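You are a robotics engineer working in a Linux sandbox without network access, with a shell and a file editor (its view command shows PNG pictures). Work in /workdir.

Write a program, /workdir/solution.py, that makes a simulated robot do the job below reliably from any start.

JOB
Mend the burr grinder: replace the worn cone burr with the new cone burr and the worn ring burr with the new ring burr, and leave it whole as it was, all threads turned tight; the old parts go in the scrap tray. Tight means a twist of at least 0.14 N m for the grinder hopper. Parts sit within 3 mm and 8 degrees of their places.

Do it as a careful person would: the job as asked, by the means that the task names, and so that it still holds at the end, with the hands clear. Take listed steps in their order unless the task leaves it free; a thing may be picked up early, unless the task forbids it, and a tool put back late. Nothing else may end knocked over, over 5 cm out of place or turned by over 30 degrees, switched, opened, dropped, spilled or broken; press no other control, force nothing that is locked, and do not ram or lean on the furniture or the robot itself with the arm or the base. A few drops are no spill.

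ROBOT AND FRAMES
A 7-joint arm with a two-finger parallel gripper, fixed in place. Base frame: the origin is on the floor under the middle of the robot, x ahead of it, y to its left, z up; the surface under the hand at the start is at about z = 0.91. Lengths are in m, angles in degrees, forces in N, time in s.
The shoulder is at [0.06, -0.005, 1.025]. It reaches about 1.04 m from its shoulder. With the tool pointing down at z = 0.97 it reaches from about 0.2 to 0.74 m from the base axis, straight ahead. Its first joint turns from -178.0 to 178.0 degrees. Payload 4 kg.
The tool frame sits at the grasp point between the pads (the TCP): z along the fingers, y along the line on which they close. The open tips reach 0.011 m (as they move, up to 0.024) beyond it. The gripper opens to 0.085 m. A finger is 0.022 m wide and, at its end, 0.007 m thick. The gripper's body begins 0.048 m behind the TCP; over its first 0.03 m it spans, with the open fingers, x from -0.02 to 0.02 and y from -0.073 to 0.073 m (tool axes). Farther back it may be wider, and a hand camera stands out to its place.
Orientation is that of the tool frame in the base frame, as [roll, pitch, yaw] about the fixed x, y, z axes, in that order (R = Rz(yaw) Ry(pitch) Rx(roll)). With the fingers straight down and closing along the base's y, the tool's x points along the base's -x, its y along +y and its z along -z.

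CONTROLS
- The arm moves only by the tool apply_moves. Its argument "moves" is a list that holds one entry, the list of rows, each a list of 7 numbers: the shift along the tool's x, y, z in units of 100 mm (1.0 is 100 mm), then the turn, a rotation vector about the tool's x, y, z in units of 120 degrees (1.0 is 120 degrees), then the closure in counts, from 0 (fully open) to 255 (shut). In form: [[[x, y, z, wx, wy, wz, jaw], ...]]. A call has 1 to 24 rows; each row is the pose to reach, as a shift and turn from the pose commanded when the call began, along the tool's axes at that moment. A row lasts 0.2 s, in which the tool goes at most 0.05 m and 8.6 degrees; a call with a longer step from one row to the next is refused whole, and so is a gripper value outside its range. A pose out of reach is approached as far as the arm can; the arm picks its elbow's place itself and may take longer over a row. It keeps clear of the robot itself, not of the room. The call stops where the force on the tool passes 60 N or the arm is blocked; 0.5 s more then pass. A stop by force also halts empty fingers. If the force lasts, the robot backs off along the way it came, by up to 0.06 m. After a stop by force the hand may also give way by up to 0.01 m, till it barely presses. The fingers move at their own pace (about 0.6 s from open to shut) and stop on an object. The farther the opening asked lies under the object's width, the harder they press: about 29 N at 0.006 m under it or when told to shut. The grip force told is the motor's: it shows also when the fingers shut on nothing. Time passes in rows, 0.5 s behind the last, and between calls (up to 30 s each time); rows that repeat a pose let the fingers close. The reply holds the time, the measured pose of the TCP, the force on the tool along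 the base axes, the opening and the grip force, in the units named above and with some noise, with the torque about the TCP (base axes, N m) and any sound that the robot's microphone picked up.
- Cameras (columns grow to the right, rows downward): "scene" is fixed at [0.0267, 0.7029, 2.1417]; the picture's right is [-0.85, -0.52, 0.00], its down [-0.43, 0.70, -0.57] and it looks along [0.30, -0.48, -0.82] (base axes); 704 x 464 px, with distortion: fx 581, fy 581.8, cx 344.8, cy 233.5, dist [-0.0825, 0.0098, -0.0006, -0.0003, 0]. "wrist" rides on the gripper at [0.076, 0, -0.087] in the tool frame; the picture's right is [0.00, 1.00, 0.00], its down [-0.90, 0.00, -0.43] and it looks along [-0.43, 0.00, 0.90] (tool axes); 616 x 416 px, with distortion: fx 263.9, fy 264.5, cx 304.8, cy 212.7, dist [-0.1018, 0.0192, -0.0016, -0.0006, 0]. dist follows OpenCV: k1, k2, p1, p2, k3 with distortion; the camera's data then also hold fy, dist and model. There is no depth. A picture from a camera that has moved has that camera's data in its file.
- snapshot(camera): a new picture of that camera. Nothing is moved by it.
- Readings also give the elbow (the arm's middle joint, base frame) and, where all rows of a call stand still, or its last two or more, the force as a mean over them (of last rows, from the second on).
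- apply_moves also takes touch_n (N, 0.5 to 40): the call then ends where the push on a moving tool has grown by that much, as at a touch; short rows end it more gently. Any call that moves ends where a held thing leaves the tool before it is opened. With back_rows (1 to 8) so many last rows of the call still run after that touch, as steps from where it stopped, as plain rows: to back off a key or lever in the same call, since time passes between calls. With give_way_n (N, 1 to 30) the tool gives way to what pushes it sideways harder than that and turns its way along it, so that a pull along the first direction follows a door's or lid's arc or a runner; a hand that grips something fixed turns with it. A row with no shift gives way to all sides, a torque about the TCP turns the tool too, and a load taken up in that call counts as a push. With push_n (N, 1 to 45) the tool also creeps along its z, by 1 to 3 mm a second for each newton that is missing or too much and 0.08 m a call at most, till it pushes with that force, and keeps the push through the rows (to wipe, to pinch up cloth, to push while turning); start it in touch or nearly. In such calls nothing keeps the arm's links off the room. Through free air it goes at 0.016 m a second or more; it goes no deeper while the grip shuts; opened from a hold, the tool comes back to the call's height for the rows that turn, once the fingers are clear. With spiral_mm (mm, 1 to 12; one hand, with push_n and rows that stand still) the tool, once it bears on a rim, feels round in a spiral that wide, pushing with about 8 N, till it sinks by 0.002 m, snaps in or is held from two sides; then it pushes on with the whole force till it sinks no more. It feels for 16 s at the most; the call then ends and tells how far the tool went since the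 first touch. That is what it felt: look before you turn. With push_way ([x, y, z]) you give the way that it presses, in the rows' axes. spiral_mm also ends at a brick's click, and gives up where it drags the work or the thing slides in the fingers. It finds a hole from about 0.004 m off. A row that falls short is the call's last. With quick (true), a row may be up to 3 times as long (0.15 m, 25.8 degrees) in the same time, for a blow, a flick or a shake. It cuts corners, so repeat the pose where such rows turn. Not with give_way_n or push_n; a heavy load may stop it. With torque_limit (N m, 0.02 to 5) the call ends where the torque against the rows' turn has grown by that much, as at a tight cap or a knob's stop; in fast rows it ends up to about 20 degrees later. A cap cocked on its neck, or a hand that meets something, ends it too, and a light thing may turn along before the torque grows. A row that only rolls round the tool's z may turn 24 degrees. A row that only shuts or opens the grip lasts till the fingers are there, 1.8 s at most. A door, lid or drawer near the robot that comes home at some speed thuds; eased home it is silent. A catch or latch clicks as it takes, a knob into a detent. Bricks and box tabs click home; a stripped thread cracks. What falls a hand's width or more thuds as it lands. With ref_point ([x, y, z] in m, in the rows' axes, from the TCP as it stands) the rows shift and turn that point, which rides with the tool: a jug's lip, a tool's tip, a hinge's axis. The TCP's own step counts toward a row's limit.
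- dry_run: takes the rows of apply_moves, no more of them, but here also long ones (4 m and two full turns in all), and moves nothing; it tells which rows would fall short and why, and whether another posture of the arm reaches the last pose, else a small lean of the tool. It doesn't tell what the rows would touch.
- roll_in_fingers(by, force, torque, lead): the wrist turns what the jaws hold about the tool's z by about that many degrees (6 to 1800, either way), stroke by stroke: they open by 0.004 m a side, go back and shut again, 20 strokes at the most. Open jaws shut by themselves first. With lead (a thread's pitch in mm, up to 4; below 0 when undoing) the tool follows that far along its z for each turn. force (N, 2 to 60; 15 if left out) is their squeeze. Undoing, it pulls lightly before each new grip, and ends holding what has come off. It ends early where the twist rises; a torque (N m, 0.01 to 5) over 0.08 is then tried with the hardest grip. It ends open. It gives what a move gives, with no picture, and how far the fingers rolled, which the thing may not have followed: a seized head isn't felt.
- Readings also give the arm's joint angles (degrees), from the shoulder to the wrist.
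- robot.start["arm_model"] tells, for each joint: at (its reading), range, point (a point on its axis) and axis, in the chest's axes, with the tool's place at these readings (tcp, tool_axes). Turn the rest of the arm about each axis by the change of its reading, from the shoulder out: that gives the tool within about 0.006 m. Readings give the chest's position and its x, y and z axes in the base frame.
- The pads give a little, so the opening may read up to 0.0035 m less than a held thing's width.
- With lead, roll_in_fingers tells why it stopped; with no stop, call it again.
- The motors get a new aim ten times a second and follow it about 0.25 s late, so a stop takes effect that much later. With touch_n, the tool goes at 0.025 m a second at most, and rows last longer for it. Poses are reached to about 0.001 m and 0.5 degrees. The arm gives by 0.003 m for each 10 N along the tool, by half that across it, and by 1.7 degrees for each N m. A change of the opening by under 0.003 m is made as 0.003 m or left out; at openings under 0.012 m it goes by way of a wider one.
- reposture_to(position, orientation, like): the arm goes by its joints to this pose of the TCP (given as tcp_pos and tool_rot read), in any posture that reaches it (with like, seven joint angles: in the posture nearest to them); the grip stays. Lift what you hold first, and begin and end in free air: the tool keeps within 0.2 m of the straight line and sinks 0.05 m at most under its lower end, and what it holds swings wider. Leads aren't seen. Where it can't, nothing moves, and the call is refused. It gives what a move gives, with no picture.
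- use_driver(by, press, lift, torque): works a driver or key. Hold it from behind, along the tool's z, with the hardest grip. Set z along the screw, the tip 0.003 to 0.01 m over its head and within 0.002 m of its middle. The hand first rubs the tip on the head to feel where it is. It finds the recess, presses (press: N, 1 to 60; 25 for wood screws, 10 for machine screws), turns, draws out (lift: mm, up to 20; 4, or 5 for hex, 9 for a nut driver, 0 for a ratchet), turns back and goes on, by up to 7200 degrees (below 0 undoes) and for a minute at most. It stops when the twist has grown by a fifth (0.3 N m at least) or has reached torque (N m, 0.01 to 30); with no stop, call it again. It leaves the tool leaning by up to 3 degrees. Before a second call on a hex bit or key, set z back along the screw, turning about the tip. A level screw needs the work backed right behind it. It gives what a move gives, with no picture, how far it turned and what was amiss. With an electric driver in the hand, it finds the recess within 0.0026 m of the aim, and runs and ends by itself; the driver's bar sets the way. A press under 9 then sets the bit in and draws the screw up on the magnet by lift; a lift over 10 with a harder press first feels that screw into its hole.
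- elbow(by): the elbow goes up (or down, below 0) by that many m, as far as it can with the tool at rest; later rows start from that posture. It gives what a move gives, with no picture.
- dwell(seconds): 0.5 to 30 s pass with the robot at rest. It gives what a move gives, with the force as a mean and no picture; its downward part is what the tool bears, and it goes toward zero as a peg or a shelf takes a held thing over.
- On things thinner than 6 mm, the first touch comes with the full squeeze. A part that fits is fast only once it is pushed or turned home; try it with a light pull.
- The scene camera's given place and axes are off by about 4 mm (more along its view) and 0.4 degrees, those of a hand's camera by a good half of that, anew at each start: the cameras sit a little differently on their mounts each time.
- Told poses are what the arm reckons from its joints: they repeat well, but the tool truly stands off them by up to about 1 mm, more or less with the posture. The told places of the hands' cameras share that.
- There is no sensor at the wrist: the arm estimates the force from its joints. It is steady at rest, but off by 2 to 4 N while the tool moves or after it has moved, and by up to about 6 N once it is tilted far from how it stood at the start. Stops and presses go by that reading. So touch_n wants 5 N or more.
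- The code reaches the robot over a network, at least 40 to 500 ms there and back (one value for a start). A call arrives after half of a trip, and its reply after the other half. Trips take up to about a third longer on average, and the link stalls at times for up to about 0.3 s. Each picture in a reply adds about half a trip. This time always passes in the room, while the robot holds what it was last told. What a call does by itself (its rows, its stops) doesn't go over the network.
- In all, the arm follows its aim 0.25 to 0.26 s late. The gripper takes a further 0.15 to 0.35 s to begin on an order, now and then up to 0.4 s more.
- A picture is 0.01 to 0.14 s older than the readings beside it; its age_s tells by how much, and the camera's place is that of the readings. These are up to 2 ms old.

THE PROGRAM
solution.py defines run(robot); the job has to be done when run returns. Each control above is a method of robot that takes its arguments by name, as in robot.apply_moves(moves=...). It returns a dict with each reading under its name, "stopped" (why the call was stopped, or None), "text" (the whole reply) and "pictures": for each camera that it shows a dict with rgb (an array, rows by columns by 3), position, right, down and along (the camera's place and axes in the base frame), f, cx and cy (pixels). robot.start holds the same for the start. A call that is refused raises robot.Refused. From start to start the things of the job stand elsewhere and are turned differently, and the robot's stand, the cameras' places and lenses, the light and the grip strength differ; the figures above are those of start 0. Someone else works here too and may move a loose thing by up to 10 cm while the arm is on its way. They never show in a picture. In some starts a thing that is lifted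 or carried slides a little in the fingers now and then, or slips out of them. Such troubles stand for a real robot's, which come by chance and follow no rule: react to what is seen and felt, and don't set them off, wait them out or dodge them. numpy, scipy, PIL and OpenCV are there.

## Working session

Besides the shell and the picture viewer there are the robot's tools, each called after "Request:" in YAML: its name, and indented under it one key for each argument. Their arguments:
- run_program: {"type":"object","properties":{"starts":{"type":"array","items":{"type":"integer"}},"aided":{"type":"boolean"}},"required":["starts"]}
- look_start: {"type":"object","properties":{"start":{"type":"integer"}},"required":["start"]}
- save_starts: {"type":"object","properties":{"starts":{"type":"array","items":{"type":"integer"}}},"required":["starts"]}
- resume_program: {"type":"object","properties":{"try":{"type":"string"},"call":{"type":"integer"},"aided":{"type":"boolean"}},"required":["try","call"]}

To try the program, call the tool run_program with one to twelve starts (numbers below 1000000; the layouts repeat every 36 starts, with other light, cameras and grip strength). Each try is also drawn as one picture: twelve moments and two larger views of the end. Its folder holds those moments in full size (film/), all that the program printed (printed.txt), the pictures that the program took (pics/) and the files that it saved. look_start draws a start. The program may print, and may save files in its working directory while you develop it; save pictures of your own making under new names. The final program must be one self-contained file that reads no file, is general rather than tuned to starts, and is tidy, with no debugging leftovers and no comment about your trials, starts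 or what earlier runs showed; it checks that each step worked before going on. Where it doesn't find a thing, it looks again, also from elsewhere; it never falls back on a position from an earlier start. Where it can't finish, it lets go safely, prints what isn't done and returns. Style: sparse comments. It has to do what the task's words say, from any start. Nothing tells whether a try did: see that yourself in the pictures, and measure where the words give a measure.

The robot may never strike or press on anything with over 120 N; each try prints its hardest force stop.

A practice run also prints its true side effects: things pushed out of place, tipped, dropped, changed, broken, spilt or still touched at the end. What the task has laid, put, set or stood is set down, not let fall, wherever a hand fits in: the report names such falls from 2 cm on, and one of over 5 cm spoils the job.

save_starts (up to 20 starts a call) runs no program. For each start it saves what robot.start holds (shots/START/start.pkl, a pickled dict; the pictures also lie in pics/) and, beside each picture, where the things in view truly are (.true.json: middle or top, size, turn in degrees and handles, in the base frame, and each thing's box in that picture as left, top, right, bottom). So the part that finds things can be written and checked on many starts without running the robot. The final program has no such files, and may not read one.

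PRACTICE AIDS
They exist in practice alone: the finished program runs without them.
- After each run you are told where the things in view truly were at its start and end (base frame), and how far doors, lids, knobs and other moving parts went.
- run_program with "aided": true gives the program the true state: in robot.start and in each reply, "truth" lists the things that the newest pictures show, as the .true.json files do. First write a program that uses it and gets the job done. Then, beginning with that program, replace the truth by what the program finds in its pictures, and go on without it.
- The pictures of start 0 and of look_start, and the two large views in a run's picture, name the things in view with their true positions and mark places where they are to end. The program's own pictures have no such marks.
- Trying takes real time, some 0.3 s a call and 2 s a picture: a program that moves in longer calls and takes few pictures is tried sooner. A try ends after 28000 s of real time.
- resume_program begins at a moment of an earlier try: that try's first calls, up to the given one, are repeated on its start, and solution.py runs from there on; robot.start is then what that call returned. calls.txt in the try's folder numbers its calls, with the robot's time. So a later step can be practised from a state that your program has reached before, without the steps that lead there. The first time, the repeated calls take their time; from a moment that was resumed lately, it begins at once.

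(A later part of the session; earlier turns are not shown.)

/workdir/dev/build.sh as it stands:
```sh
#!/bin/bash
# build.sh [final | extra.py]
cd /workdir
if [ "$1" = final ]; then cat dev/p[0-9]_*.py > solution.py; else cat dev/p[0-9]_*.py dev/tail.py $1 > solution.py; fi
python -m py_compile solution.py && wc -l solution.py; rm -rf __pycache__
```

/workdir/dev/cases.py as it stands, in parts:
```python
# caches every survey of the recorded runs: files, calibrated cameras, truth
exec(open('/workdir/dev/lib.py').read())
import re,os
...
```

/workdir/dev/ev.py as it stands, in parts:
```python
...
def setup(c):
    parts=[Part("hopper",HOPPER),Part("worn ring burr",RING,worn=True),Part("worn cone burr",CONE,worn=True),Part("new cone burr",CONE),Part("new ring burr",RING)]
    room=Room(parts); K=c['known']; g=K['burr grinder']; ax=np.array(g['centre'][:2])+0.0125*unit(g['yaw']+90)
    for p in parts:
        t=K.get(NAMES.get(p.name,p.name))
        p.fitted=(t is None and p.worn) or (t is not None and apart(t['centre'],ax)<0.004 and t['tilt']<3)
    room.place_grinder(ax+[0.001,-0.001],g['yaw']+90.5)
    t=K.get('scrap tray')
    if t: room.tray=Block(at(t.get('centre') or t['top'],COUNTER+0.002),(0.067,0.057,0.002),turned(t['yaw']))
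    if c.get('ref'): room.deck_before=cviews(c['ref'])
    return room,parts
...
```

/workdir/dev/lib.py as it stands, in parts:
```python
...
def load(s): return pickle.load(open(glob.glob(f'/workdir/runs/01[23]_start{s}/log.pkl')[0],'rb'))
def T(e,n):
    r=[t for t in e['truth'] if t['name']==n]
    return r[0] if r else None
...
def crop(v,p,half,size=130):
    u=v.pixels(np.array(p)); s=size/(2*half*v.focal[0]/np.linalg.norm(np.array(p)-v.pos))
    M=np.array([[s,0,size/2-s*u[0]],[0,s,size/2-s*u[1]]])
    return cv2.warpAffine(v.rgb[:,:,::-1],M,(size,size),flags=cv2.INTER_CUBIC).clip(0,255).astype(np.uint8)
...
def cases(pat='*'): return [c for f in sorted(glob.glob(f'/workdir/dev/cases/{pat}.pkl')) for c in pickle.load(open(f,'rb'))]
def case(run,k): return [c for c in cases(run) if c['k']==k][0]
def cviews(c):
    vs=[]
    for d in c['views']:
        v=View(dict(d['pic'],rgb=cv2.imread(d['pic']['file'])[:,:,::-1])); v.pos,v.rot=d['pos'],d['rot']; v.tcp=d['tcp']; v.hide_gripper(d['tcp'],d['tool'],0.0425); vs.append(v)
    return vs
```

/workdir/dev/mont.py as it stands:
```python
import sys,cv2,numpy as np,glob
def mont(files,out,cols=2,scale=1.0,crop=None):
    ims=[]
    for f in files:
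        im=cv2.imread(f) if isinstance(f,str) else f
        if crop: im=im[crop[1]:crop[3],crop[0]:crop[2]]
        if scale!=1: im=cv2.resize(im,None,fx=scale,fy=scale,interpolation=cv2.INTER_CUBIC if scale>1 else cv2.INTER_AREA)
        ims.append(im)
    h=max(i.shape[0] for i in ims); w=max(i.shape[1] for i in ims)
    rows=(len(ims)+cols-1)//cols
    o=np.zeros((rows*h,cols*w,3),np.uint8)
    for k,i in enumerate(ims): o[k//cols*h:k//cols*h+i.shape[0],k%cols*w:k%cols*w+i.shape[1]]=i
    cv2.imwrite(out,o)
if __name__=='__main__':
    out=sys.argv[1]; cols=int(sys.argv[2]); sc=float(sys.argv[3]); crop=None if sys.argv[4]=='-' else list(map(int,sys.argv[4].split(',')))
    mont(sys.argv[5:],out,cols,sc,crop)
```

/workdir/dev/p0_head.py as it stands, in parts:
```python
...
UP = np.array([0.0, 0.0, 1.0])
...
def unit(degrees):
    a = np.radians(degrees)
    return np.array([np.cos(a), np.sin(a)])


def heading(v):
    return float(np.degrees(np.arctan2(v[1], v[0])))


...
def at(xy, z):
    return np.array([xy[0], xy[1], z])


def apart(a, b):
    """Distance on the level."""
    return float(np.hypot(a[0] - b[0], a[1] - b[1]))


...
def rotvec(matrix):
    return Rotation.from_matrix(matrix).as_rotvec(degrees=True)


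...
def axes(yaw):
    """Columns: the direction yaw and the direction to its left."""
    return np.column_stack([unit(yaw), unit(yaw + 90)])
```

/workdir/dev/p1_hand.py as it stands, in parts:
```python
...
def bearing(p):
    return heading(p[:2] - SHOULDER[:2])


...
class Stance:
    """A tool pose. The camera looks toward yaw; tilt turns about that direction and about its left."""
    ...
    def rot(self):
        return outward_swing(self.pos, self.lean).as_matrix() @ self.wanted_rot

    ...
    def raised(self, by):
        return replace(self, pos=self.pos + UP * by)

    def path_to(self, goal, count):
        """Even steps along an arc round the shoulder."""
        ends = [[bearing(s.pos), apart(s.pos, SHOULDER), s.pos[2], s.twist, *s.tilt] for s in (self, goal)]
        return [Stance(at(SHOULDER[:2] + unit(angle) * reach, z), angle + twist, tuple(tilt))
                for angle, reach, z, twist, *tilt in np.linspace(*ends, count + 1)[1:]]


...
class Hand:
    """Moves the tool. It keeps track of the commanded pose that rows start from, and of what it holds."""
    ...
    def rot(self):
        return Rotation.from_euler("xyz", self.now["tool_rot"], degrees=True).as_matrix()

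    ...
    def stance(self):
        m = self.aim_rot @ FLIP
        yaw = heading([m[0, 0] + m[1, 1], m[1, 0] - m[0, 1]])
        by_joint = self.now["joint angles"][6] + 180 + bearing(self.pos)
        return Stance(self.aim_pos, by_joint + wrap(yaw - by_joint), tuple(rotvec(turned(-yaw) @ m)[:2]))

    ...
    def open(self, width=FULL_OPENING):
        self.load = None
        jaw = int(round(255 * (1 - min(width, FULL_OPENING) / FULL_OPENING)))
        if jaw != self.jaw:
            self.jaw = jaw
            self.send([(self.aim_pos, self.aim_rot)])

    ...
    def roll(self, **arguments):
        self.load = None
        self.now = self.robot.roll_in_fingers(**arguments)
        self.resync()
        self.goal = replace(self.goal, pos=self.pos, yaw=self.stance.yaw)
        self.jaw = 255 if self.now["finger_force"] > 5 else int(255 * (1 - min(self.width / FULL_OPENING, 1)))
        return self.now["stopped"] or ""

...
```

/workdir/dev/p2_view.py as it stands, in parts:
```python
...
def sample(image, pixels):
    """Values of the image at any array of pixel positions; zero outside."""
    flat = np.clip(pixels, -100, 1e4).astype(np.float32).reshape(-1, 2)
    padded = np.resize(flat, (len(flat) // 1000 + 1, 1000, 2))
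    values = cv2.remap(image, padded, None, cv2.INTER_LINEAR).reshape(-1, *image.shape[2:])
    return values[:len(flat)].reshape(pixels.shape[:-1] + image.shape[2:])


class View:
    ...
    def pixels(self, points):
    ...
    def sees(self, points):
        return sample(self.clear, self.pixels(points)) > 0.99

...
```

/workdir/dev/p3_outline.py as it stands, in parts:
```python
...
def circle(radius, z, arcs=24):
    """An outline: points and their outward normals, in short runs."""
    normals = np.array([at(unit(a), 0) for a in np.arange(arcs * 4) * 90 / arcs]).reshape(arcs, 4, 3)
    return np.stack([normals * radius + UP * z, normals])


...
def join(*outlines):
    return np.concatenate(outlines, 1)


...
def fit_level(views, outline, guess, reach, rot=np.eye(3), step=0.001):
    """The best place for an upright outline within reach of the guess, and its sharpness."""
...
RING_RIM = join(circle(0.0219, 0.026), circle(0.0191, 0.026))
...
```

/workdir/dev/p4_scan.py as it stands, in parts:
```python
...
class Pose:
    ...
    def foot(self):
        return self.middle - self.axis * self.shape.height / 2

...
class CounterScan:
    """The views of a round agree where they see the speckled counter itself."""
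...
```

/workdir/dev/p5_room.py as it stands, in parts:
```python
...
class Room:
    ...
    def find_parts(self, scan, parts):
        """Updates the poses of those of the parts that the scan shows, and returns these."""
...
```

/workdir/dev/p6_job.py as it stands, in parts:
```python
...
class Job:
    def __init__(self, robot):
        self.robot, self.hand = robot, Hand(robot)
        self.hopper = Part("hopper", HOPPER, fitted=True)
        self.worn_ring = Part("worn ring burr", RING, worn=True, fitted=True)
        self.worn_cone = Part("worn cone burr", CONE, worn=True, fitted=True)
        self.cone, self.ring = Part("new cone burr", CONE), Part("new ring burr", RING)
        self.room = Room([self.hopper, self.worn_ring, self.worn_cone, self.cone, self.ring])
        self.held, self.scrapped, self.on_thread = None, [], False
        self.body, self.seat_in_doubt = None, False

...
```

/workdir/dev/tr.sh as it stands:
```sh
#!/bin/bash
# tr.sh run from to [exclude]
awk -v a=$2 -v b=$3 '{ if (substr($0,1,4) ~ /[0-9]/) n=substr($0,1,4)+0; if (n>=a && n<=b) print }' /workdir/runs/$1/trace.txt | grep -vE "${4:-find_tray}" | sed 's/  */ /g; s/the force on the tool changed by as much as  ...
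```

```bash
cd /workdir; dev/tr.sh 028_start78 150 205 "find_tray|press:|hopper \[|worn|ring burr \[" 140 | head -40; python - <<'E'
import pickle
R=pickle.load(open('/workdir/runs/028_start78/rec.pkl','rb'))
for k in range(186,202):
    if 'joint angles' in R[k][2]: print(k,R[k][0],R[k][2]['tcp_pos'],R[k][2]['tool_rot'],R[k][2]['joint angles'],R[k][2]['stopped'],[l for l in R[k][2]['text'].split('\n') if 'reach' in l])
E
```

```text
 155 393.1 follow_grinder: [317.8, 459.5] yaw 45.0 err [-0.0, -0.4] 0.0
 155 393.1 find new cone burr
 157 396.5 cross: G[-0.4, 0.1] z1169.9 twist 45  w85.2 wall 115 j1 62 j3 4
 164 407.5 survey: at G[0.1, 0.1] z1170 
 new cone burr [285.2, 471.2, 1076.6] tilt 117>152 sc 0.80 err [1.2, 0.2, 1.6] true tilt 113 yaw -128.0
 164 407.5 take new cone burr
 166 425.8 cross: G[-19.3, 46.1] z1170.2 twist 266 tilt [0.0, -22.0] w37.6 wall 128 j1 68 j3 -29
 169 430.8 take: G[-19.5, 46.5] z1088.4 twist 266 tilt [0, -22] w13.9 lean 0.0 load [-32.3, 0.0, 15.0]
 169 430.8 set_aside
 171 436.7 cross: G[-180.7, 121.8] z993.2 twist 180 tilt [0.0, -22.0] w13.9 wall 166 j1 73 j3 -20
 173 441.3 . {'touch_n': 6} row 10: the force on the tool changed by as much as was asked; t [103.6, 417.6, 936.6] 
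 173 441.3 lower: True G[-181.0, 121.9] z936.6 twist 180 tilt [0, -22] w13.9 miss -1.3
 175 444.1 set_aside: G[-164.7, 135.3] z988.0 twist 180 tilt [0, -22] w29.9
 175 444.1 find new cone burr
 178 452.2 cross: G[-193.1, 111.6] z1105.0 twist 45  w85.2 wall 270 j1 84 j3 -0
 185 463.3 survey: at G[-193.7, 111.6] z1104 
 new cone burr [101.3, 396.4, 920.1] tilt 98>81 sc 1.03 err [0.3, -0.6, 0.1] true tilt 98 yaw 168.0
 185 463.3 take new cone burr
 187 477.3 cross: G[-182.5, 119.2] z1105.0 twist 177 tilt [0.0, -32.0] w38.4 wall 124 j1 76 j3 -14
 191 486.1 take: G[-182.9, 118.9] z937.7 twist 177 tilt [0, -32] w17.7 lean 0.0 load [-26.1, 0.0, 33.3]
 191 486.1 set_aside
 193 491.2 cross: G[-202.9, 113.9] z1012.9 twist 139 tilt [0.0, 49.0] w17.7 wall 79 j1 91 j3 -15
 195 495.6 lower: False G[-204.3, 113.4] z992.1 twist 139 tilt [0.0, 49.0] w17.7 miss 37.1
 196 496.6 !! Mishap in set_aside: the arm fell short
 196 496.6 recover
 198 501.1 !! Mishap in cross: the arm fell short
 199 501.1 !! Refused in plain_posture: it found no way there; nothing moved
 199 501.1 recover
 201 503.4 !! Mishap in cross: the arm fell short
 202 503.4 !! Refused in plain_posture: it found no way there; nothing moved
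 202 503.4 recover
 204 505.7 !! Mishap in cross: the arm fell short
 205 505.7 !! Refused in plain_posture: it found no way there; nothing moved
 205 505.7 recover
186 apply_moves [0.102, 0.4013, 1.1044] [179.9, 0.0, -140.9] [52.8, 16.7, -42.8, 80.6, 11.2, 87.0, 124.1] None []
187 apply_moves [0.1045, 0.4146, 1.105] [-179.8, 23.2, 81.0] [76.4, 33.0, -13.7, 55.9, 4.3, 114.8, -7.5] None []
188 apply_moves [0.1038, 0.4141, 1.0399] [179.7, 32.1, 80.9] [77.1, 40.8, -13.3, 58.0, 4.6, 114.0, -8.0] None []
189 apply_moves [0.1043, 0.4137, 0.9629] [179.7, 32.1, 80.9] [77.2, 43.5, -11.9, 67.2, 4.7, 102.0, -7.6] None []
190 apply_moves [0.1043, 0.414, 0.9374] [179.7, 32.1, 80.9] [77.1, 44.9, -11.9, 69.3, 4.9, 98.4, -7.7] None []
191 apply_moves [0.1044, 0.4141, 0.9377] [179.7, 32.0, 80.9] [77.1, 44.9, -11.9, 69.3, 5.0, 98.4, -7.7] None []
192 apply_moves [0.1048, 0.4143, 1.0032] [179.8, 32.0, 80.9] [77.2, 41.7, -12.3, 62.9, 4.5, 107.9, -7.6] None []
193 apply_moves [0.0938, 0.3964, 1.0129] [-180.0, -33.9, 51.2] [90.9, 2.0, -15.0, 122.0, 42.5, 43.3, -83.0] None ["out of reach, approached as far as the arm can: row 13 (row 13: the arm would meet the robot's body; short by 0.002 m and 5.0 degrees)"]
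194 apply_moves [0.0939, 0.3964, 1.0127] [-180.0, -33.8, 51.2] [90.9, 2.0, -15.0, 121.9, 42.4, 43.3, -82.9] None ["out of reach, approached as far as the arm can: row 1 (row 1: the arm would meet the robot's body; short by 0.004 m and 3.0 degrees)"]
195 apply_moves [0.0932, 0.3951, 0.9921] [-179.9, -38.4, 48.9] [57.1, 10.6, -59.5, 126.1, 63.1, 50.7, -109.3] None ["out of reach, approached as far as the arm can: row 5 (row 5: the arm would meet the robot's body; short by 0.005 m and 1.0 degrees)"]
196 apply_moves [0.0931, 0.3952, 0.9924] [-179.8, -38.5, 48.9] [57.1, 10.6, -59.5, 126.0, 63.0, 50.7, -109.3] None ["out of reach, approached as far as the arm can: row 1 (row 1: the arm would meet the robot's body; short by 0.015 m and 6.0 degrees)"]
197 apply_moves [0.0935, 0.3941, 1.2045] [-179.9, -38.5, 48.9] [11.0, 15.3, -116.9, 94.6, 51.4, 85.1, -80.1] None ["out of reach, approached as far as the arm can: row 10 (row 10: the arm would meet the robot's body; short by 0.016 m and 0.0 degrees)"]
198 apply_moves [0.0934, 0.3942, 1.2042] [-179.8, -38.4, 48.9] [11.0, 15.4, -117.0, 94.6, 51.4, 85.1, -80.1] None ["out of reach, approached as far as the arm can: row 1 (row 1: the arm would meet the robot's body; short by 0.017 m and 4.0 degrees)"]
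199 apply_moves [0.0934, 0.3942, 1.2043] [-179.8, -38.4, 48.9] [11.0, 15.3, -117.0, 94.6, 51.4, 85.1, -80.1] None ["out of reach, approached as far as the arm can: row 1 (row 1: the arm would meet the robot's body; short by 0.016 m and 0.0 degrees)"]
200 apply_moves [0.0934, 0.3942, 1.2043] [-179.8, -38.4, 48.9] [11.0, 15.3, -117.0, 94.6, 51.4, 85.1, -80.1] None ["out of reach, approached as far as the arm can: row 1 (row 1: the arm would meet the robot's body; short by 0.017 m and 4.0 degrees)"]
201 apply_moves [0.0934, 0.3942, 1.2043] [-179.8, -38.4, 48.9] [11.0, 15.3, -117.0, 94.6, 51.4, 85.1, -80.1] None ["out of reach, approached as far as the arm can: row 1 (row 1: the arm would meet the robot's body; short by 0.016 m and 0.0 degrees)"]
```

```bash
cd /workdir; export OMP_NUM_THREADS=1 OPENBLAS_NUM_THREADS=1; sleep 45; ls dev/cases; cat > /tmp/r.py <<'E'
exec(open('/workdir/dev/lib.py').read())
ims=[]; had=set()
for c in cases():
    mid=np.mean([v['pos'] for v in c['views']],0)
    for n in ('new ring burr',):
        t=c['truth'].get(n)
        if t and apart(t['centre'],mid)<0.07 and (t['tilt']>30):
            print(c['run'],c['k'],t['centre'],t['tilt'],round(c['views'][0]['tcp'][2],3))
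E
python /tmp/r.py; cat > /tmp/r2.py <<'E'
exec(open('/workdir/dev/lib.py').read())
ims=[]
for a in sys.argv[1:]:
    run,k=a.split(':'); c=case(run.replace('_','_start'),int(k)); t=c['truth']['new ring burr']
    ims+=[crop(v,t['centre'],0.036,180) for v in cviews(c)]
mont(ims,'v/a.png',8,1)
E
python /tmp/r2.py 028_74:376 028_74:416 028_74:513 028_74:490
```

```text
026_start37.pkl
026_start39.pkl
026_start41.pkl
026_start43.pkl
026_start46.pkl
026_start63.pkl
026_start65.pkl
026_start66.pkl
026_start67.pkl
026_start69.pkl
026_start70.pkl
026_start71.pkl
028_start72.pkl
028_start74.pkl
028_start76.pkl
028_start78.pkl
028_start80.pkl
028_start83.pkl
028_start85.pkl
028_start87.pkl
028_start74 513 [0.247, 0.331, 0.923] 180 1.105
028_start74 538 [0.247, 0.331, 0.923] 180 1.104
028_start83 341 [0.482, -0.132, 0.932] 90 1.106
028_start83 394 [0.394, -0.317, 1.082] 92 1.17
028_start83 410 [0.394, -0.317, 1.082] 92 1.17
028_start83 419 [0.315, -0.23, 0.932] 90 1.107
028_start83 427 [0.315, -0.23, 0.932] 90 1.105
028_start83 449 [0.446, -0.086, 0.932] 90 1.104Traceback (most recent call last):
  File "/tmp/r2.py", line 4, in <module>
    run,k=a.split(':'); c=case(run.replace('_','_start'),int(k)); t=c['truth']['new ring burr']
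                                                                    ~~~~~~~~~~^^^^^^^^^^^^^^^^^
KeyError: 'new ring burr'
```

```bash
cd /workdir; export OMP_NUM_THREADS=1 OPENBLAS_NUM_THREADS=1; cat > /tmp/r2.py <<'E'
exec(open('/workdir/dev/lib.py').read())
ims=[]
for a in sys.argv[1:]:
    run,k,*p=a.split(':'); c=case(run.replace('_','_start'),int(k)); p=eval(p[0]) if p else c['truth']['new ring burr']['centre']
    ims+=[crop(v,p,0.036,180) for v in cviews(c)]
mont(ims,'v/a.png',8,1)
E
python /tmp/r2.py 028_74:376 028_74:416 028_74:513 028_74:490:[.391,.193,.923] 028_83:341 028_83:394 028_83:427 028_83:449
```

```text
(no output)
```

View /workdir/v/a.png

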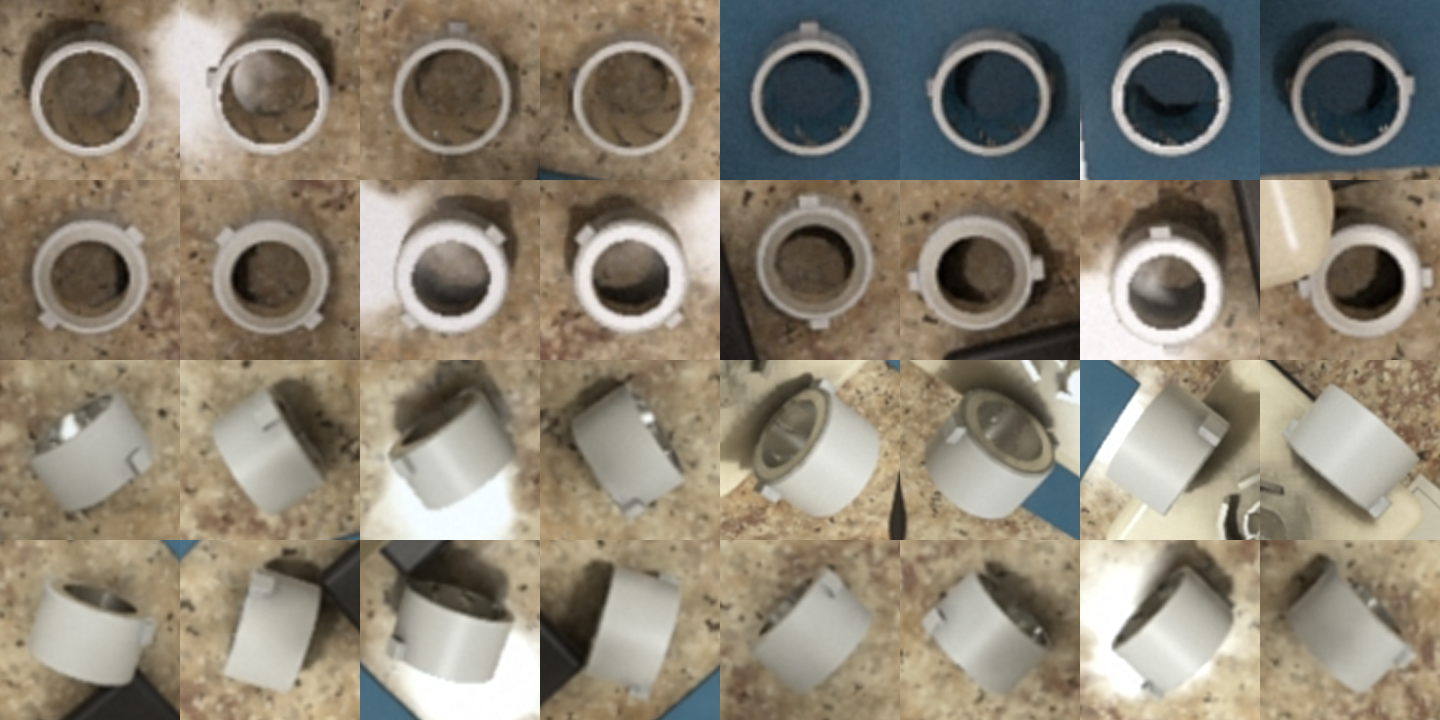

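```bash
cd /workdir; export OMP_NUM_THREADS=1 OPENBLAS_NUM_THREADS=1; cat > /tmp/r3.py <<'E'
__name__='m'
exec(open('/workdir/dev/ev.py').read())
FOOT=join(circle(0.0219,0.026),circle(0.0148,0.026))
def f(c):
    mid=np.mean([v['pos'] for v in c['views']],0); t=c['truth'].get('new ring burr')
    if not t or apart(t['centre'],mid)>0.2 or 12<t['tilt']<168: return
    vs=cviews(c); foot=np.array(t['centre'])-UP*0.013
    a=fit_level(vs,RING_RIM,foot,0.005); b=fit_level(vs,FOOT,foot,0.005)
    return c['run'],c['k'],t['tilt'],round(apart(t['centre'],mid)*1000),round(foot[2],3),round(a[1],2),round(b[1],2)
with Pool(2) as p: O=[o for o in p.map(f,cases()) if o]
print(len(O))
for o in sorted(O,key=lambda o:o[5]-o[6])[:14]: print(o)
E
python /tmp/r3.py; cat > /tmp/r4.py <<'E'
__name__='m'
exec(open('/workdir/dev/ev.py').read())
def lugs(views,pose):
    arc=np.array([at(unit(a),0) for a in range(0,360,6)]); out=np.zeros(2)
    for v in views:
        facing=arc@pose.rot.T@(v.pos-pose.middle)/np.linalg.norm(v.pos-pose.middle)>0.35
        pts=pose.foot+np.array([arc*0.022+UP*z for z in (0.004,0.013,0.022)])@pose.rot.T
        g=sample(v.soft,v.pixels(pts)).mean(-1); d=g-np.roll(g,1,1); ok=facing&np.roll(facing,1)&v.sees(pts).all(0)
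        out+=(np.abs(d[::2]-d[1])*ok).max(1)
    return out
def f(c):
    mid=np.mean([v['pos'] for v in c['views']],0); out=[]
    for n in ('new ring burr','worn ring burr'):
        t=c['truth'].get(n)
        if not t or apart(t['centre'],mid)>0.2 or not 60<t['tilt']<120: continue
        room,parts=setup(c); vs=cviews(c); scan=CounterScan(vs,room); part=[p for p in parts if p.name==n][0]; room.parts=[part]
        if room.find_parts(scan,[part]): out.append((c['run'],c['k'],n,round(apart(t['centre'],mid)*1000),((part.pose.middle-t['centre'])*1000).round(),round(heading(part.pose.axis)),t['yaw'],round(part.pose.score,2),lugs(vs,part.pose)))
    return out
with Pool(2) as p:
    for o in p.map(f,cases()):
        for x in o: print(*x)
E
python /tmp/r4.py;  dev/tr.sh 028_start83 320 470 "find_tray|cross:|press:|hopper \[|\. apply|worn|follow|fit_burr|recover|find new|cone burr \[" 140 | head -40
```

```text
 332 848.0 survey: at G[-0.2, -0.3] z1170 
 new ring burr [482.3, -132.4, 932.2] tilt 91>-28 sc 0.86 err [0.3, -0.4, 0.2] true tilt 90 yaw 62.0
 341 878.1 survey: at G[-63.9, 247.9] z1105 
 new ring burr [481.4, -132.6, 932.3] tilt 89>152 sc 0.91 err [-0.6, -0.6, 0.3] true tilt 90 yaw 62.0
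 341 878.1 take new ring burr
 347 899.9 take: G[-72.7, 244.4] z941.9 twist 169 tilt [0, 42] w44.1 lean 0.0 load [9.2, 0.0, 21.6]
 347 899.9 set_aside
 351 911.6 lower: True G[-60.0, 257.9] z937.9 twist 180 tilt [0.0, -35.0] w44.1 miss 0.6
 353 914.8 set_aside: G[-31.7, 273.7] z983.8 twist 180 tilt [0.0, -35.0] w60.0
 363 936.1 survey: at G[-66.4, 254.1] z1105 
 new ring burr [485.9, -126.7, 923.0] tilt 0>0 sc 1.76 steady err [-0.1, 0.3, 0.0] true tilt 0 yaw 25.0
 363 936.1 take new ring burr
 370 958.7 take: G[-65.7, 254.1] z944.5 twist 177 tilt [0, 0] w44.1 lean 0.0 load [0.0, 0.0, 34.5]
 373 967.1 !! DROP new ring burr G[-1.1, 0.0] z1159.8 twist 177 tilt [0, 0] w56.0
 387 991.6 . elbow [-32.8, 22.0, 30.8] [0.192, -0.0918, 1.4139]
 394 1003.7 survey: at G[-0.0, -0.2] z1169 
 400 1022.0 feel_for: None new ring burr [352.7, -352.7, 1073.0] tilt 0>0 sc 0.00 steady err [-41.3, -35.7, -9.0] true tilt 92 yaw 138.0
 410 1039.6 survey: at G[0.8, 0.3] z1170 
 new ring burr [376.2, -259.9, 943.0] tilt 69>43 sc 0.68 err [-17.8, 57.1, -139.0] true tilt 92 yaw 138.0
 414 1064.8 !! SOUND thud
 419 1073.1 survey: at G[-50.1, 82.5] z1106 
 new ring burr [313.9, -230.1, 932.5] tilt 88>-102 sc 0.83 err [-1.1, -0.1, 0.5] true tilt 90 yaw -15.0
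 427 1093.5 survey: at G[-115.1, 60.1] z1105 
 new ring burr [315.4, -229.4, 932.2] tilt 91>-105 sc 0.86 err [0.4, 0.6, 0.2] true tilt 90 yaw -15.0
 427 1093.5 take new ring burr
 433 1113.8 take: G[-116.7, 65.2] z943.6 twist 116 tilt [0, 20] w44.1 lean 0.0 load [-11.8, 0.0, 7.6]
 433 1113.8 set_aside
 437 1125.4 lower: True G[-120.4, 253.1] z944.1 twist 180 tilt [0, 20] w43.5 miss 0.7
 439 1128.7 set_aside: G[-136.3, 242.3] z995.8 twist 180 tilt [0, 20] w59.7
 449 1149.5 survey: at G[-117.0, 255.4] z1105 
 new ring burr [445.5, -85.9, 932.0] tilt 90>-12 sc 0.86 err [-0.5, 0.1, 0.0] true tilt 90 yaw 77.0
 449 1149.5 take new ring burr
 455 1170.7 take: G[-119.5, 257.2] z943.0 twist 180 tilt [0, -22] w44.1 lean 0.0 load [-12.0, 0.0, 16.7]
 455 1170.7 set_aside
 459 1181.8 lower: True G[-125.9, 255.6] z935.0 twist 139 tilt [0.0, 51.0] w44.1 miss -1.2
 461 1185.0 set_aside: G[-168.9, 262.0] z970.1 twist 135 tilt [0.0, 51.0] w60.0Traceback (most recent call last):
  File "/tmp/r3.py", line 10, in <module>
    with Pool(2) as p: O=[o for o in p.map(f,cases()) if o]
                                     ~~~~~^^^^^^^^^^^
    return self._map_async(func, iterable, mapstar, chunksize).get()
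           ~~~~~~~~~~~~~~~~~~~~~~~~~~~~~~~~~~~~~~~~~~~~~~~~~~~~~~~^^
    raise self._value
    put(task)
    ~~~^^^^^^
    self._send_bytes(_ForkingPickler.dumps(obj))
                     ~~~~~~~~~~~~~~~~~~~~~^^^^^
    cls(buf, protocol).dump(obj)
    ~~~~~~~~~~~~~~~~~~~~~~~^^^^^
_pickle.PicklingError: Can't pickle <function f at 0x7f26ce9937e0>: import of module 'm' failed
Traceback (most recent call last):
  File "/tmp/r4.py", line 20, in <module>
    for o in p.map(f,cases()):
             ~~~~~^^^^^^^^^^^
_pickle.PicklingError: Can't pickle <function f at 0x7f511bed3560>: import of module 'm' failed
```

```bash
cd /workdir; export OMP_NUM_THREADS=1 OPENBLAS_NUM_THREADS=1; sed -i "s/^exec(open('\/workdir\/dev\/ev.py').read())/&; __name__='__main__'/" /tmp/r3.py /tmp/r4.py; python /tmp/r3.py 2>&1 | tail -16; python /tmp/r4.py 2>&1 | tail; cat > /tmp/r5.py <<'E'
exec(open('/workdir/dev/lib.py').read())
for c in cases('028*'):
    mid=np.mean([v['pos'] for v in c['views']],0); g=c['known']['burr grinder']; ax=np.array(g['centre'][:2])+0.0125*unit(g['yaw']+90)
    if apart(mid,ax)>0.03: continue
    for n in ('new ring burr','new cone burr'):
        t=c['truth'].get(n)
        if t and t['centre'][2]>1 and (apart(t['centre'],ax)>0.002 or n[4]=='r'): print(c['run'].replace('start',''),c['k'],n,((t['centre'][:2]-ax)@axes(g['yaw']+90)*1000).round(),t['centre'][2],t['tilt'])
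E
python /tmp/r5.py
```

```text
106
('028_start74', 538, 180, 7, np.float64(0.91), np.float64(0.62), np.float64(0.79))
('028_start74', 513, 180, 1, np.float64(0.91), np.float64(0.63), np.float64(0.79))
('026_start37', 223, 8, 133, np.float64(0.913), np.float64(0.69), np.float64(0.71))
('026_start37', 336, 8, 174, np.float64(0.913), np.float64(0.72), np.float64(0.74))
('028_start85', 378, 12, 2, np.float64(1.065), np.float64(0.58), np.float64(0.6))
('026_start37', 163, 8, 137, np.float64(0.913), np.float64(0.69), np.float64(0.7))
('026_start37', 240, 8, 173, np.float64(0.913), np.float64(0.72), np.float64(0.73))
('026_start37', 304, 8, 137, np.float64(0.913), np.float64(0.69), np.float64(0.7))
('026_start37', 328, 8, 133, np.float64(0.913), np.float64(0.69), np.float64(0.7))
('026_start37', 145, 8, 138, np.float64(0.913), np.float64(0.69), np.float64(0.69))
('026_start39', 175, 0, 196, np.float64(1.06), np.float64(0.0), np.float64(0.0))
('026_start41', 273, 0, 199, np.float64(1.06), np.float64(0.0), np.float64(0.0))
('026_start37', 92, 8, 155, np.float64(0.913), np.float64(0.69), np.float64(0.68))
('026_start37', 29, 8, 125, np.float64(0.913), np.float64(0.7), np.float64(0.68))
028_start83 341 new ring burr 1 [-1. -1.  0.] 151 62.0 0.91 [0.62 0.09]
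028_start83 419 new ring burr 68 [-1. -0.  1.] -103 -15.0 0.84 [0.45 0.36]
028_start83 427 new ring burr 1 [0. 0. 0.] -106 -15.0 0.86 [0.32 0.24]
028_start83 449 new ring burr 6 [-1.  0.  0.] -13 77.0 0.86 [0.36 0.09]
028_72 143 new cone burr [43. 46.] 1.082 0
028_72 172 new cone burr [27. 26.] 1.074 112
028_76 349 new ring burr [-24.  45.] 1.073 0
028_78 135 new cone burr [-51.  37.] 1.082 0
028_78 164 new cone burr [-16.  32.] 1.075 113
028_80 133 new cone burr [4. 4.] 1.088 41
028_80 161 new cone burr [-0.  6.] 1.088 41
028_80 300 new cone burr [  6. -20.] 1.092 0
028_80 316 new cone burr [  6. -20.] 1.092 0
028_83 394 new ring burr [ 2. 54.] 1.082 92
028_83 410 new ring burr [ 2. 54.] 1.082 92
028_85 162 new cone burr [16. 38.] 1.082 0
028_85 186 new cone burr [16. 38.] 1.082 0
028_85 348 new ring burr [-15.  55.] 1.073 0
028_85 378 new ring burr [-0. -2.] 1.078 12
028_85 451 new ring burr [3. 0.] 1.083 0
```

```bash
cd /workdir; export OMP_NUM_THREADS=1 OPENBLAS_NUM_THREADS=1; python dev/dbg.py 028_80:300:nc 028_80:133:nc 028_83:394:nr 028_85:348:nr 028_85:378:nr; dev/tr.sh 028_start80 120 300 "find_tray|cross:|press:|hopper \[|\. apply|worn|follow|fit_burr|recover|find new|ring burr \[" 140 | head -40
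```

```text
028_80:300:nc T 0 0.0 [6, 1, -1] t18>-166 0.62
028_80:133:nc T 41 -8.0 [1, 0, -1] t40>176 0.87
028_83:394:nr T 92 138.0 [-4, -5, 6] t110>52 0.51
028_85:348:nr T 0 126.0 [0, 0, 0] t0>0 1.72
028_85:378:nr T 12 -87.0 [1, -2, -3] t0>0 1.62
 133 330.9 survey: at G[-0.3, 0.1] z1170 
 new cone burr [359.9, -276.6, 1073.2] tilt 96>144 sc 0.79 err [0.9, 6.4, -14.8] true tilt 41 yaw -8.0
 133 330.9 take new cone burr
 139 359.3 !! Mishap in take: the fingers did not get hold of the new cone burr
 161 392.3 survey: at G[0.1, -0.1] z1170 
 new cone burr [359.4, -277.9, 1087.7] tilt 41>-138 sc 1.02 err [1.4, 0.1, -0.3] true tilt 41 yaw 15.0
 161 392.3 take new cone burr
 167 420.4 take: G[0.3, -0.3] z1108.5 twist 266 tilt [0, 0] w19.5 lean 0.0 load [22.3, 0.0, 37.5]
 167 420.4 set_aside
 172 432.2 lower: True G[28.3, -132.3] z956.1 twist 121 tilt [0.0, -35.0] w14.5 miss 1.4
 174 434.8 set_aside: G[35.5, -162.0] z1000.2 twist 124 tilt [0.0, -35.0] w30.4
 184 451.2 survey: at G[27.0, -126.6] z1105 
 new cone burr [284.7, -387.7, 932.0] tilt 0>0 sc 0.92 steady err [-0.3, -0.7, 0.0] true tilt 0 yaw -150.0
 184 451.2 take new cone burr
 192 476.0 take: G[26.3, -122.8] z959.7 twist 140 tilt [0, 0] w13.9 lean 0.0 load [-0.3, 0.0, 49.7]
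 214 511.0 survey: at G[25.6, -122.2] z1105 
 new cone burr [280.1, -431.7, 920.0] tilt 98>-102 sc 0.98 err [2.1, -1.7, -0.0] true tilt 98 yaw 167.0
 222 533.8 survey: at G[54.6, -157.2] z1105 
 new cone burr [280.0, -433.3, 920.2] tilt 97>-102 sc 0.96 err [2.0, -3.3, 0.2] true tilt 98 yaw 167.0
 222 533.8 take new cone burr
 229 559.7 take: G[59.4, -165.0] z937.6 twist 141 tilt [0, 20] w13.9 lean 0.0 load [-33.1, 0.0, 3.6]
 229 559.7 set_aside
 233 568.0 lower: True G[27.3, -168.0] z937.4 twist 121 tilt [0, 20] w13.9 miss -0.2
 235 570.6 set_aside: G[24.1, -148.8] z989.0 twist 119 tilt [0, 20] w30.0
 245 587.2 survey: at G[25.8, -160.5] z1105 
 new cone burr [260.5, -412.8, 920.2] tilt 99>-122 sc 1.00 err [0.5, -1.8, 0.2] true tilt 98 yaw 140.0
 245 587.2 take new cone burr
 252 615.0 take: G[31.3, -175.7] z938.3 twist 124 tilt [0, -32] w13.9 lean 0.0 load [-26.5, 0.0, 34.0]
 252 615.0 set_aside
 257 627.8 lower: True G[11.5, -177.1] z959.8 twist 201 tilt [0.0, 50.0] w13.9 miss 4.0
 259 630.4 set_aside: G[-31.4, -175.7] z995.2 twist 203 tilt [0.0, 50.0] w30.0
 270 651.4 survey: at G[27.3, -177.7] z1105 
 new cone burr [241.2, -419.9, 932.0] tilt 0>0 sc 0.97 steady err [1.2, 1.1, 0.0] true tilt 0 yaw -107.0
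 270 651.4 take new cone burr
 277 676.9 take: G[18.1, -176.2] z959.9 twist 177 tilt [0, 0] w13.5 lean 0.0 load [0.1, 0.0, 49.9]
 280 685.1 !! DROP new cone burr G[0.4, -0.3] z1155.3 twist 177 tilt [0, 0] w26.1
 300 714.1 survey: at G[0.0, -0.3] z1169 
```

View /workdir/v/a.png

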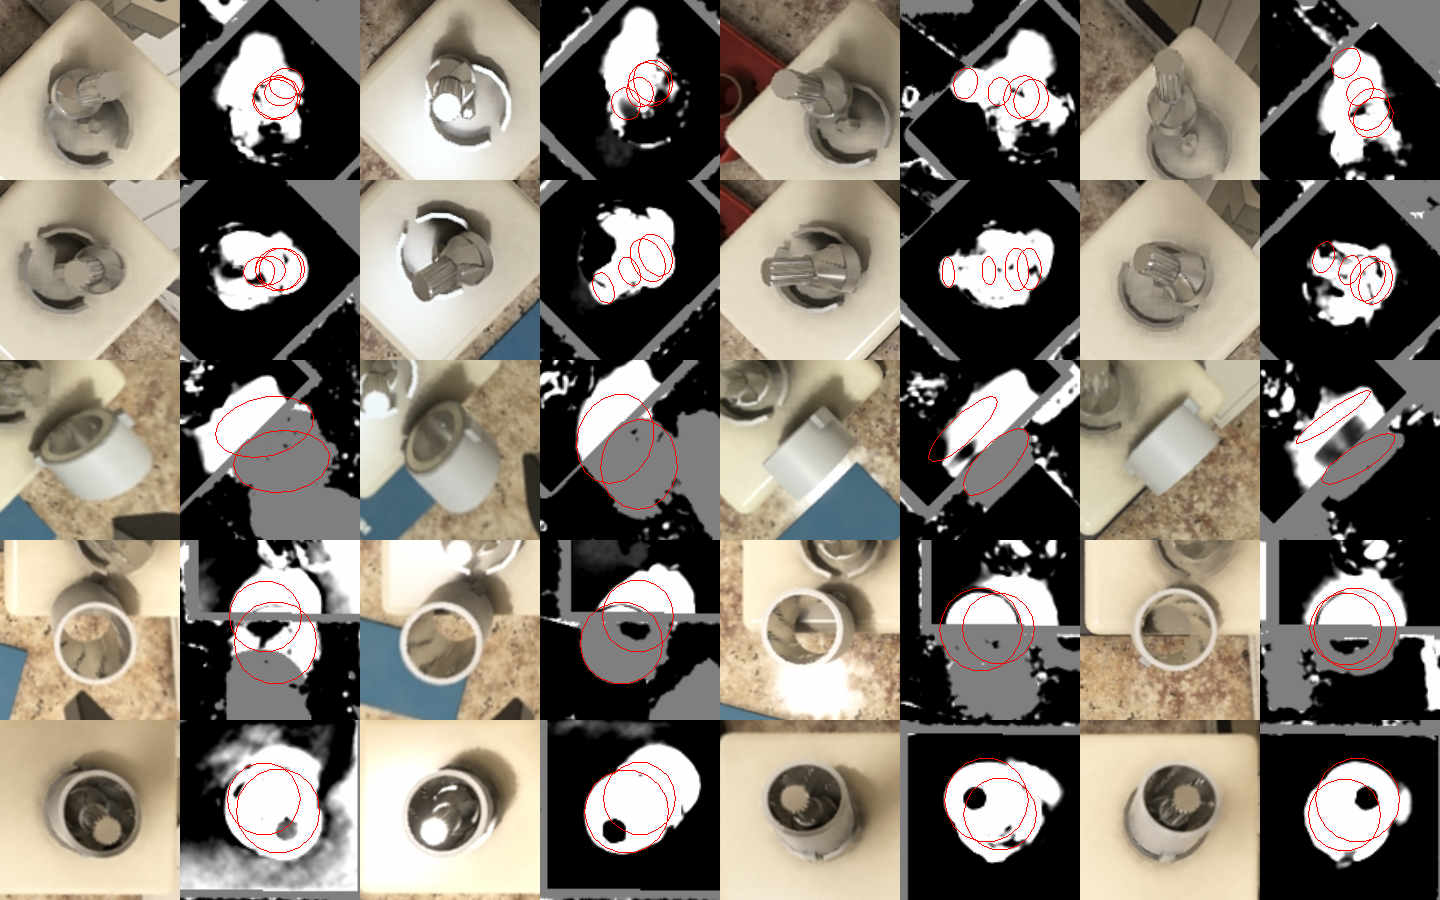

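```bash
cd /workdir; cat > /tmp/x.py <<'E'
def experiment(robot):
    h = Hand(robot)
    for pos, tw, tilt in (([0.0932, 0.3951, 0.955], 139, 49), ([0.0932, 0.3951, 0.955], 220, 49), ([0.12, 0.55, 0.955], 180, 49), ([0.0932, 0.3951, 0.955], 180, 0), ([0.02, 0.27, 0.955], 180, 0), ([0.02, 0.27, 0.955], 90, 0)):
        g = Stance(np.array(pos), bearing(np.array(pos)) + tw, (0, tilt))
        poses = [(s.pos, s.rot) for s in h.stance.path_to(g.raised(0.06), 10) + [g]]
        rows = [[*map(float, h.aim_rot.T @ (p - h.aim_pos) * 10), *map(float, rotvec(h.aim_rot.T @ r) / 120), 255] for p, r in poses]
        r = robot.dry_run(moves=[rows])
        print(round(g.lean), {k: v for k, v in r.items() if k != 'text'}, r['text'][:420])
E
dev/build.sh /tmp/x.py
```

```text
1848 solution.py
```

Request:
resume_program:
  try: "028_start78"
  call: 192
  aided: true

```text
start 78: the program ran to its end; ended at 490 s after 6 calls; force stops 0; side effects: new cone is still touched; picture: runs/029_start78/film.png
truly, at the start (base frame, m): new cone burr middle [0.106, 0.382, 0.932], turned 170.0 degrees; new ring burr middle [0.073, 0.627, 0.923], turned -159.0 degrees; grinder hopper middle [0.318, 0.46, 1.099], turned -45.0 degrees; scrap tray top [0.428, 0.338, 0.914], turned -58.0 degrees; scrap tray middle [0.428, 0.338, 0.924], turned -58.0 degrees; burr grinder middle [0.309, 0.451, 0.994], turned -45.0 degrees
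truly, at the end (base frame, m): new cone burr middle [0.102, 0.397, 0.985], turned 168.0 degrees; new ring burr middle [0.073, 0.627, 0.923], turned -159.0 degrees; grinder hopper middle [0.199, 0.295, 0.949], turned 76.0 degrees; worn cone burr middle [0.443, 0.312, 0.936], turned 14.0 degrees; worn ring burr middle [0.41, 0.364, 0.927], turned -178.0 degrees; scrap tray top [0.428, 0.338, 0.914], turned -58.0 degrees; spares pad middle [0.127, 0.552, 0.912], turned -45.0 degrees; burr grinder middle [0.309, 0.451, 0.994], turned -45.0 degrees; scrap tray middle [0.428, 0.338, 0.924], turned -58.0 degrees; grinder leaflet middle [0.447, 0.63, 1.043], turned -45.0 degrees
], 'yaw': -45.0, 'tilt': 0, 'foot_top_z': [0.91, 1.175]}], 'pictures': {}} every row is in reach
0 {'stopped': None, 'every row is in reach': '', 'truth': [{'name': 'new cone burr', 'centre': [0.102, 0.397, 0.985], 'size': [0.024, 0.028, 0.044], 'yaw': 168.0, 'tilt': 98, 'foot_top_z': [0.964, 1.006]}, {'name': 'new ring burr', 'centre': [0.073, 0.627, 0.923], 'size': [0.051, 0.044, 0.026], 'yaw': -159.0, 'tilt': 0, 'foot_top_z': [0.91, 0.936]}, {'name': 'grinder hopper', 'centre': [0.199, 0.295, 0.949], 'size': [0.059, 0.059, 0.078], 'yaw': 76.0, 'tilt': 0, 'foot_top_z': [0.91, 0.988]}, {'name': 'scrap tray', 'top': [0.428, 0.338, 0.914], 'size': [0.134, 0.114], 'yaw': -58.0}, {'name': 'spares pad', 'centre': [0.127, 0.552, 0.912], 'size': [0.09, 0.15, 0.004], 'yaw': -45.0, 'tilt': 0, 'foot_top_z': [0.91, 0.914]}, {'name': 'burr grinder', 'centre': [0.309, 0.451, 0.994], 'size': [0.124, 0.155, 0.168], 'yaw': -45.0, 'tilt': 0, 'foot_top_z': [0.91, 1.078]}, {'name': 'scrap tray', 'centre': [0.428, 0.338, 0.924], 'size': [0.14, 0.12, 0.028], 'yaw': -58.0, 'tilt': 0, 'foot_top_z': [0.91, 0.938]}, {'name':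 'grinder leaflet', 'centre': [0.447, 0.63, 1.043], 'size': [0.42, 0.193, 0.265], 'yaw': -45.0, 'tilt': 0, 'foot_top_z': [0.91, 1.175]}], 'pictures': {}} every row is in reach
0 {'stopped': None, 'every row is in reach': '', 'truth': [{'name': 'new cone burr', 'centre': [0.102, 0.397, 0.985], 'size': [0.024, 0.028, 0.044], 'yaw': 168.0, 'tilt': 98, 'foot_top_z': [0.964, 1.006]}, {'name': 'new ring burr', 'centre': [0.073, 0.627, 0.923], 'size': [0.051, 0.044, 0.026], 'yaw': -159.0, 'tilt': 0, 'foot_top_z': [0.91, 0.936]}, {'name': 'grinder hopper', 'centre': [0.199, 0.295, 0.949], 'size': [0.059, 0.059, 0.078], 'yaw': 76.0, 'tilt': 0, 'foot_top_z': [0.91, 0.988]}, {'name': 'scrap tray', 'top': [0.428, 0.338, 0.914], 'size': [0.134, 0.114], 'yaw': -58.0}, {'name': 'spares pad', 'centre': [0.127, 0.552, 0.912], 'size': [0.09, 0.15, 0.004], 'yaw': -45.0, 'tilt': 0, 'foot_top_z': [0.91, 0.914]}, {'name': 'burr grinder', 'centre': [0.309, 0.451, 0.994], 'size': [0.124, 0.155, 0.168], 'yaw': -45.0, 'tilt': 0, 'foot_top_z': [0.91, 1.078]}, {'name': 'scrap tray', 'centre': [0.428, 0.338, 0.924], 'size': [0.14, 0.12, 0.028], 'yaw': -58.0, 'tilt': 0, 'foot_top_z': [0.91, 0.938]}, {'name': 'grinder leaflet', 'centre': [0.447, 0.63, 1.043], 'size': [0.42, 0.193, 0.265], 'yaw': -45.0, 'tilt': 0, 'foot_top_z': [0.91, 1.175]}], 'pictures': {}} every row is in reach
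6 calls
```

```bash
cd /workdir; sed -E "s/'truth': \[.*\]\}\], //" runs/029_start78/printed.txt | cut -c1-900
```

```text
0 {'stopped': None, 'would fall short': "row 10, 11 (row 10: the arm would meet the robot's body; short by 0.003 m and 11.0 degrees; no clear posture reaches the last pose from here; it does with the tool turned by [2.0, -12.0, -8.0] degrees about the base axes)", 'pictures': {}} would fall short: row 10, 11 (row 10: the arm would meet the robot's body; short by 0.003 m and 11.0 degrees; no clear posture reaches the last pose from here; it does with the tool turned by [2.0, -12.0, -8.0] degrees about the base axes)
0 {'stopped': None, 'every row is in reach': '', 'pictures': {}} every row is in reach
0 {'stopped': None, 'every row is in reach': '', 'pictures': {}} every row is in reach
0 {'stopped': None, 'every row is in reach': '', 'pictures': {}} every row is in reach
0 {'stopped': None, 'every row is in reach': '', 'pictures': {}} every row is in reach
0 {'stopped': None, 'every row is in reach': '', 'pictures': {}} every row is in reach
6 calls 
```

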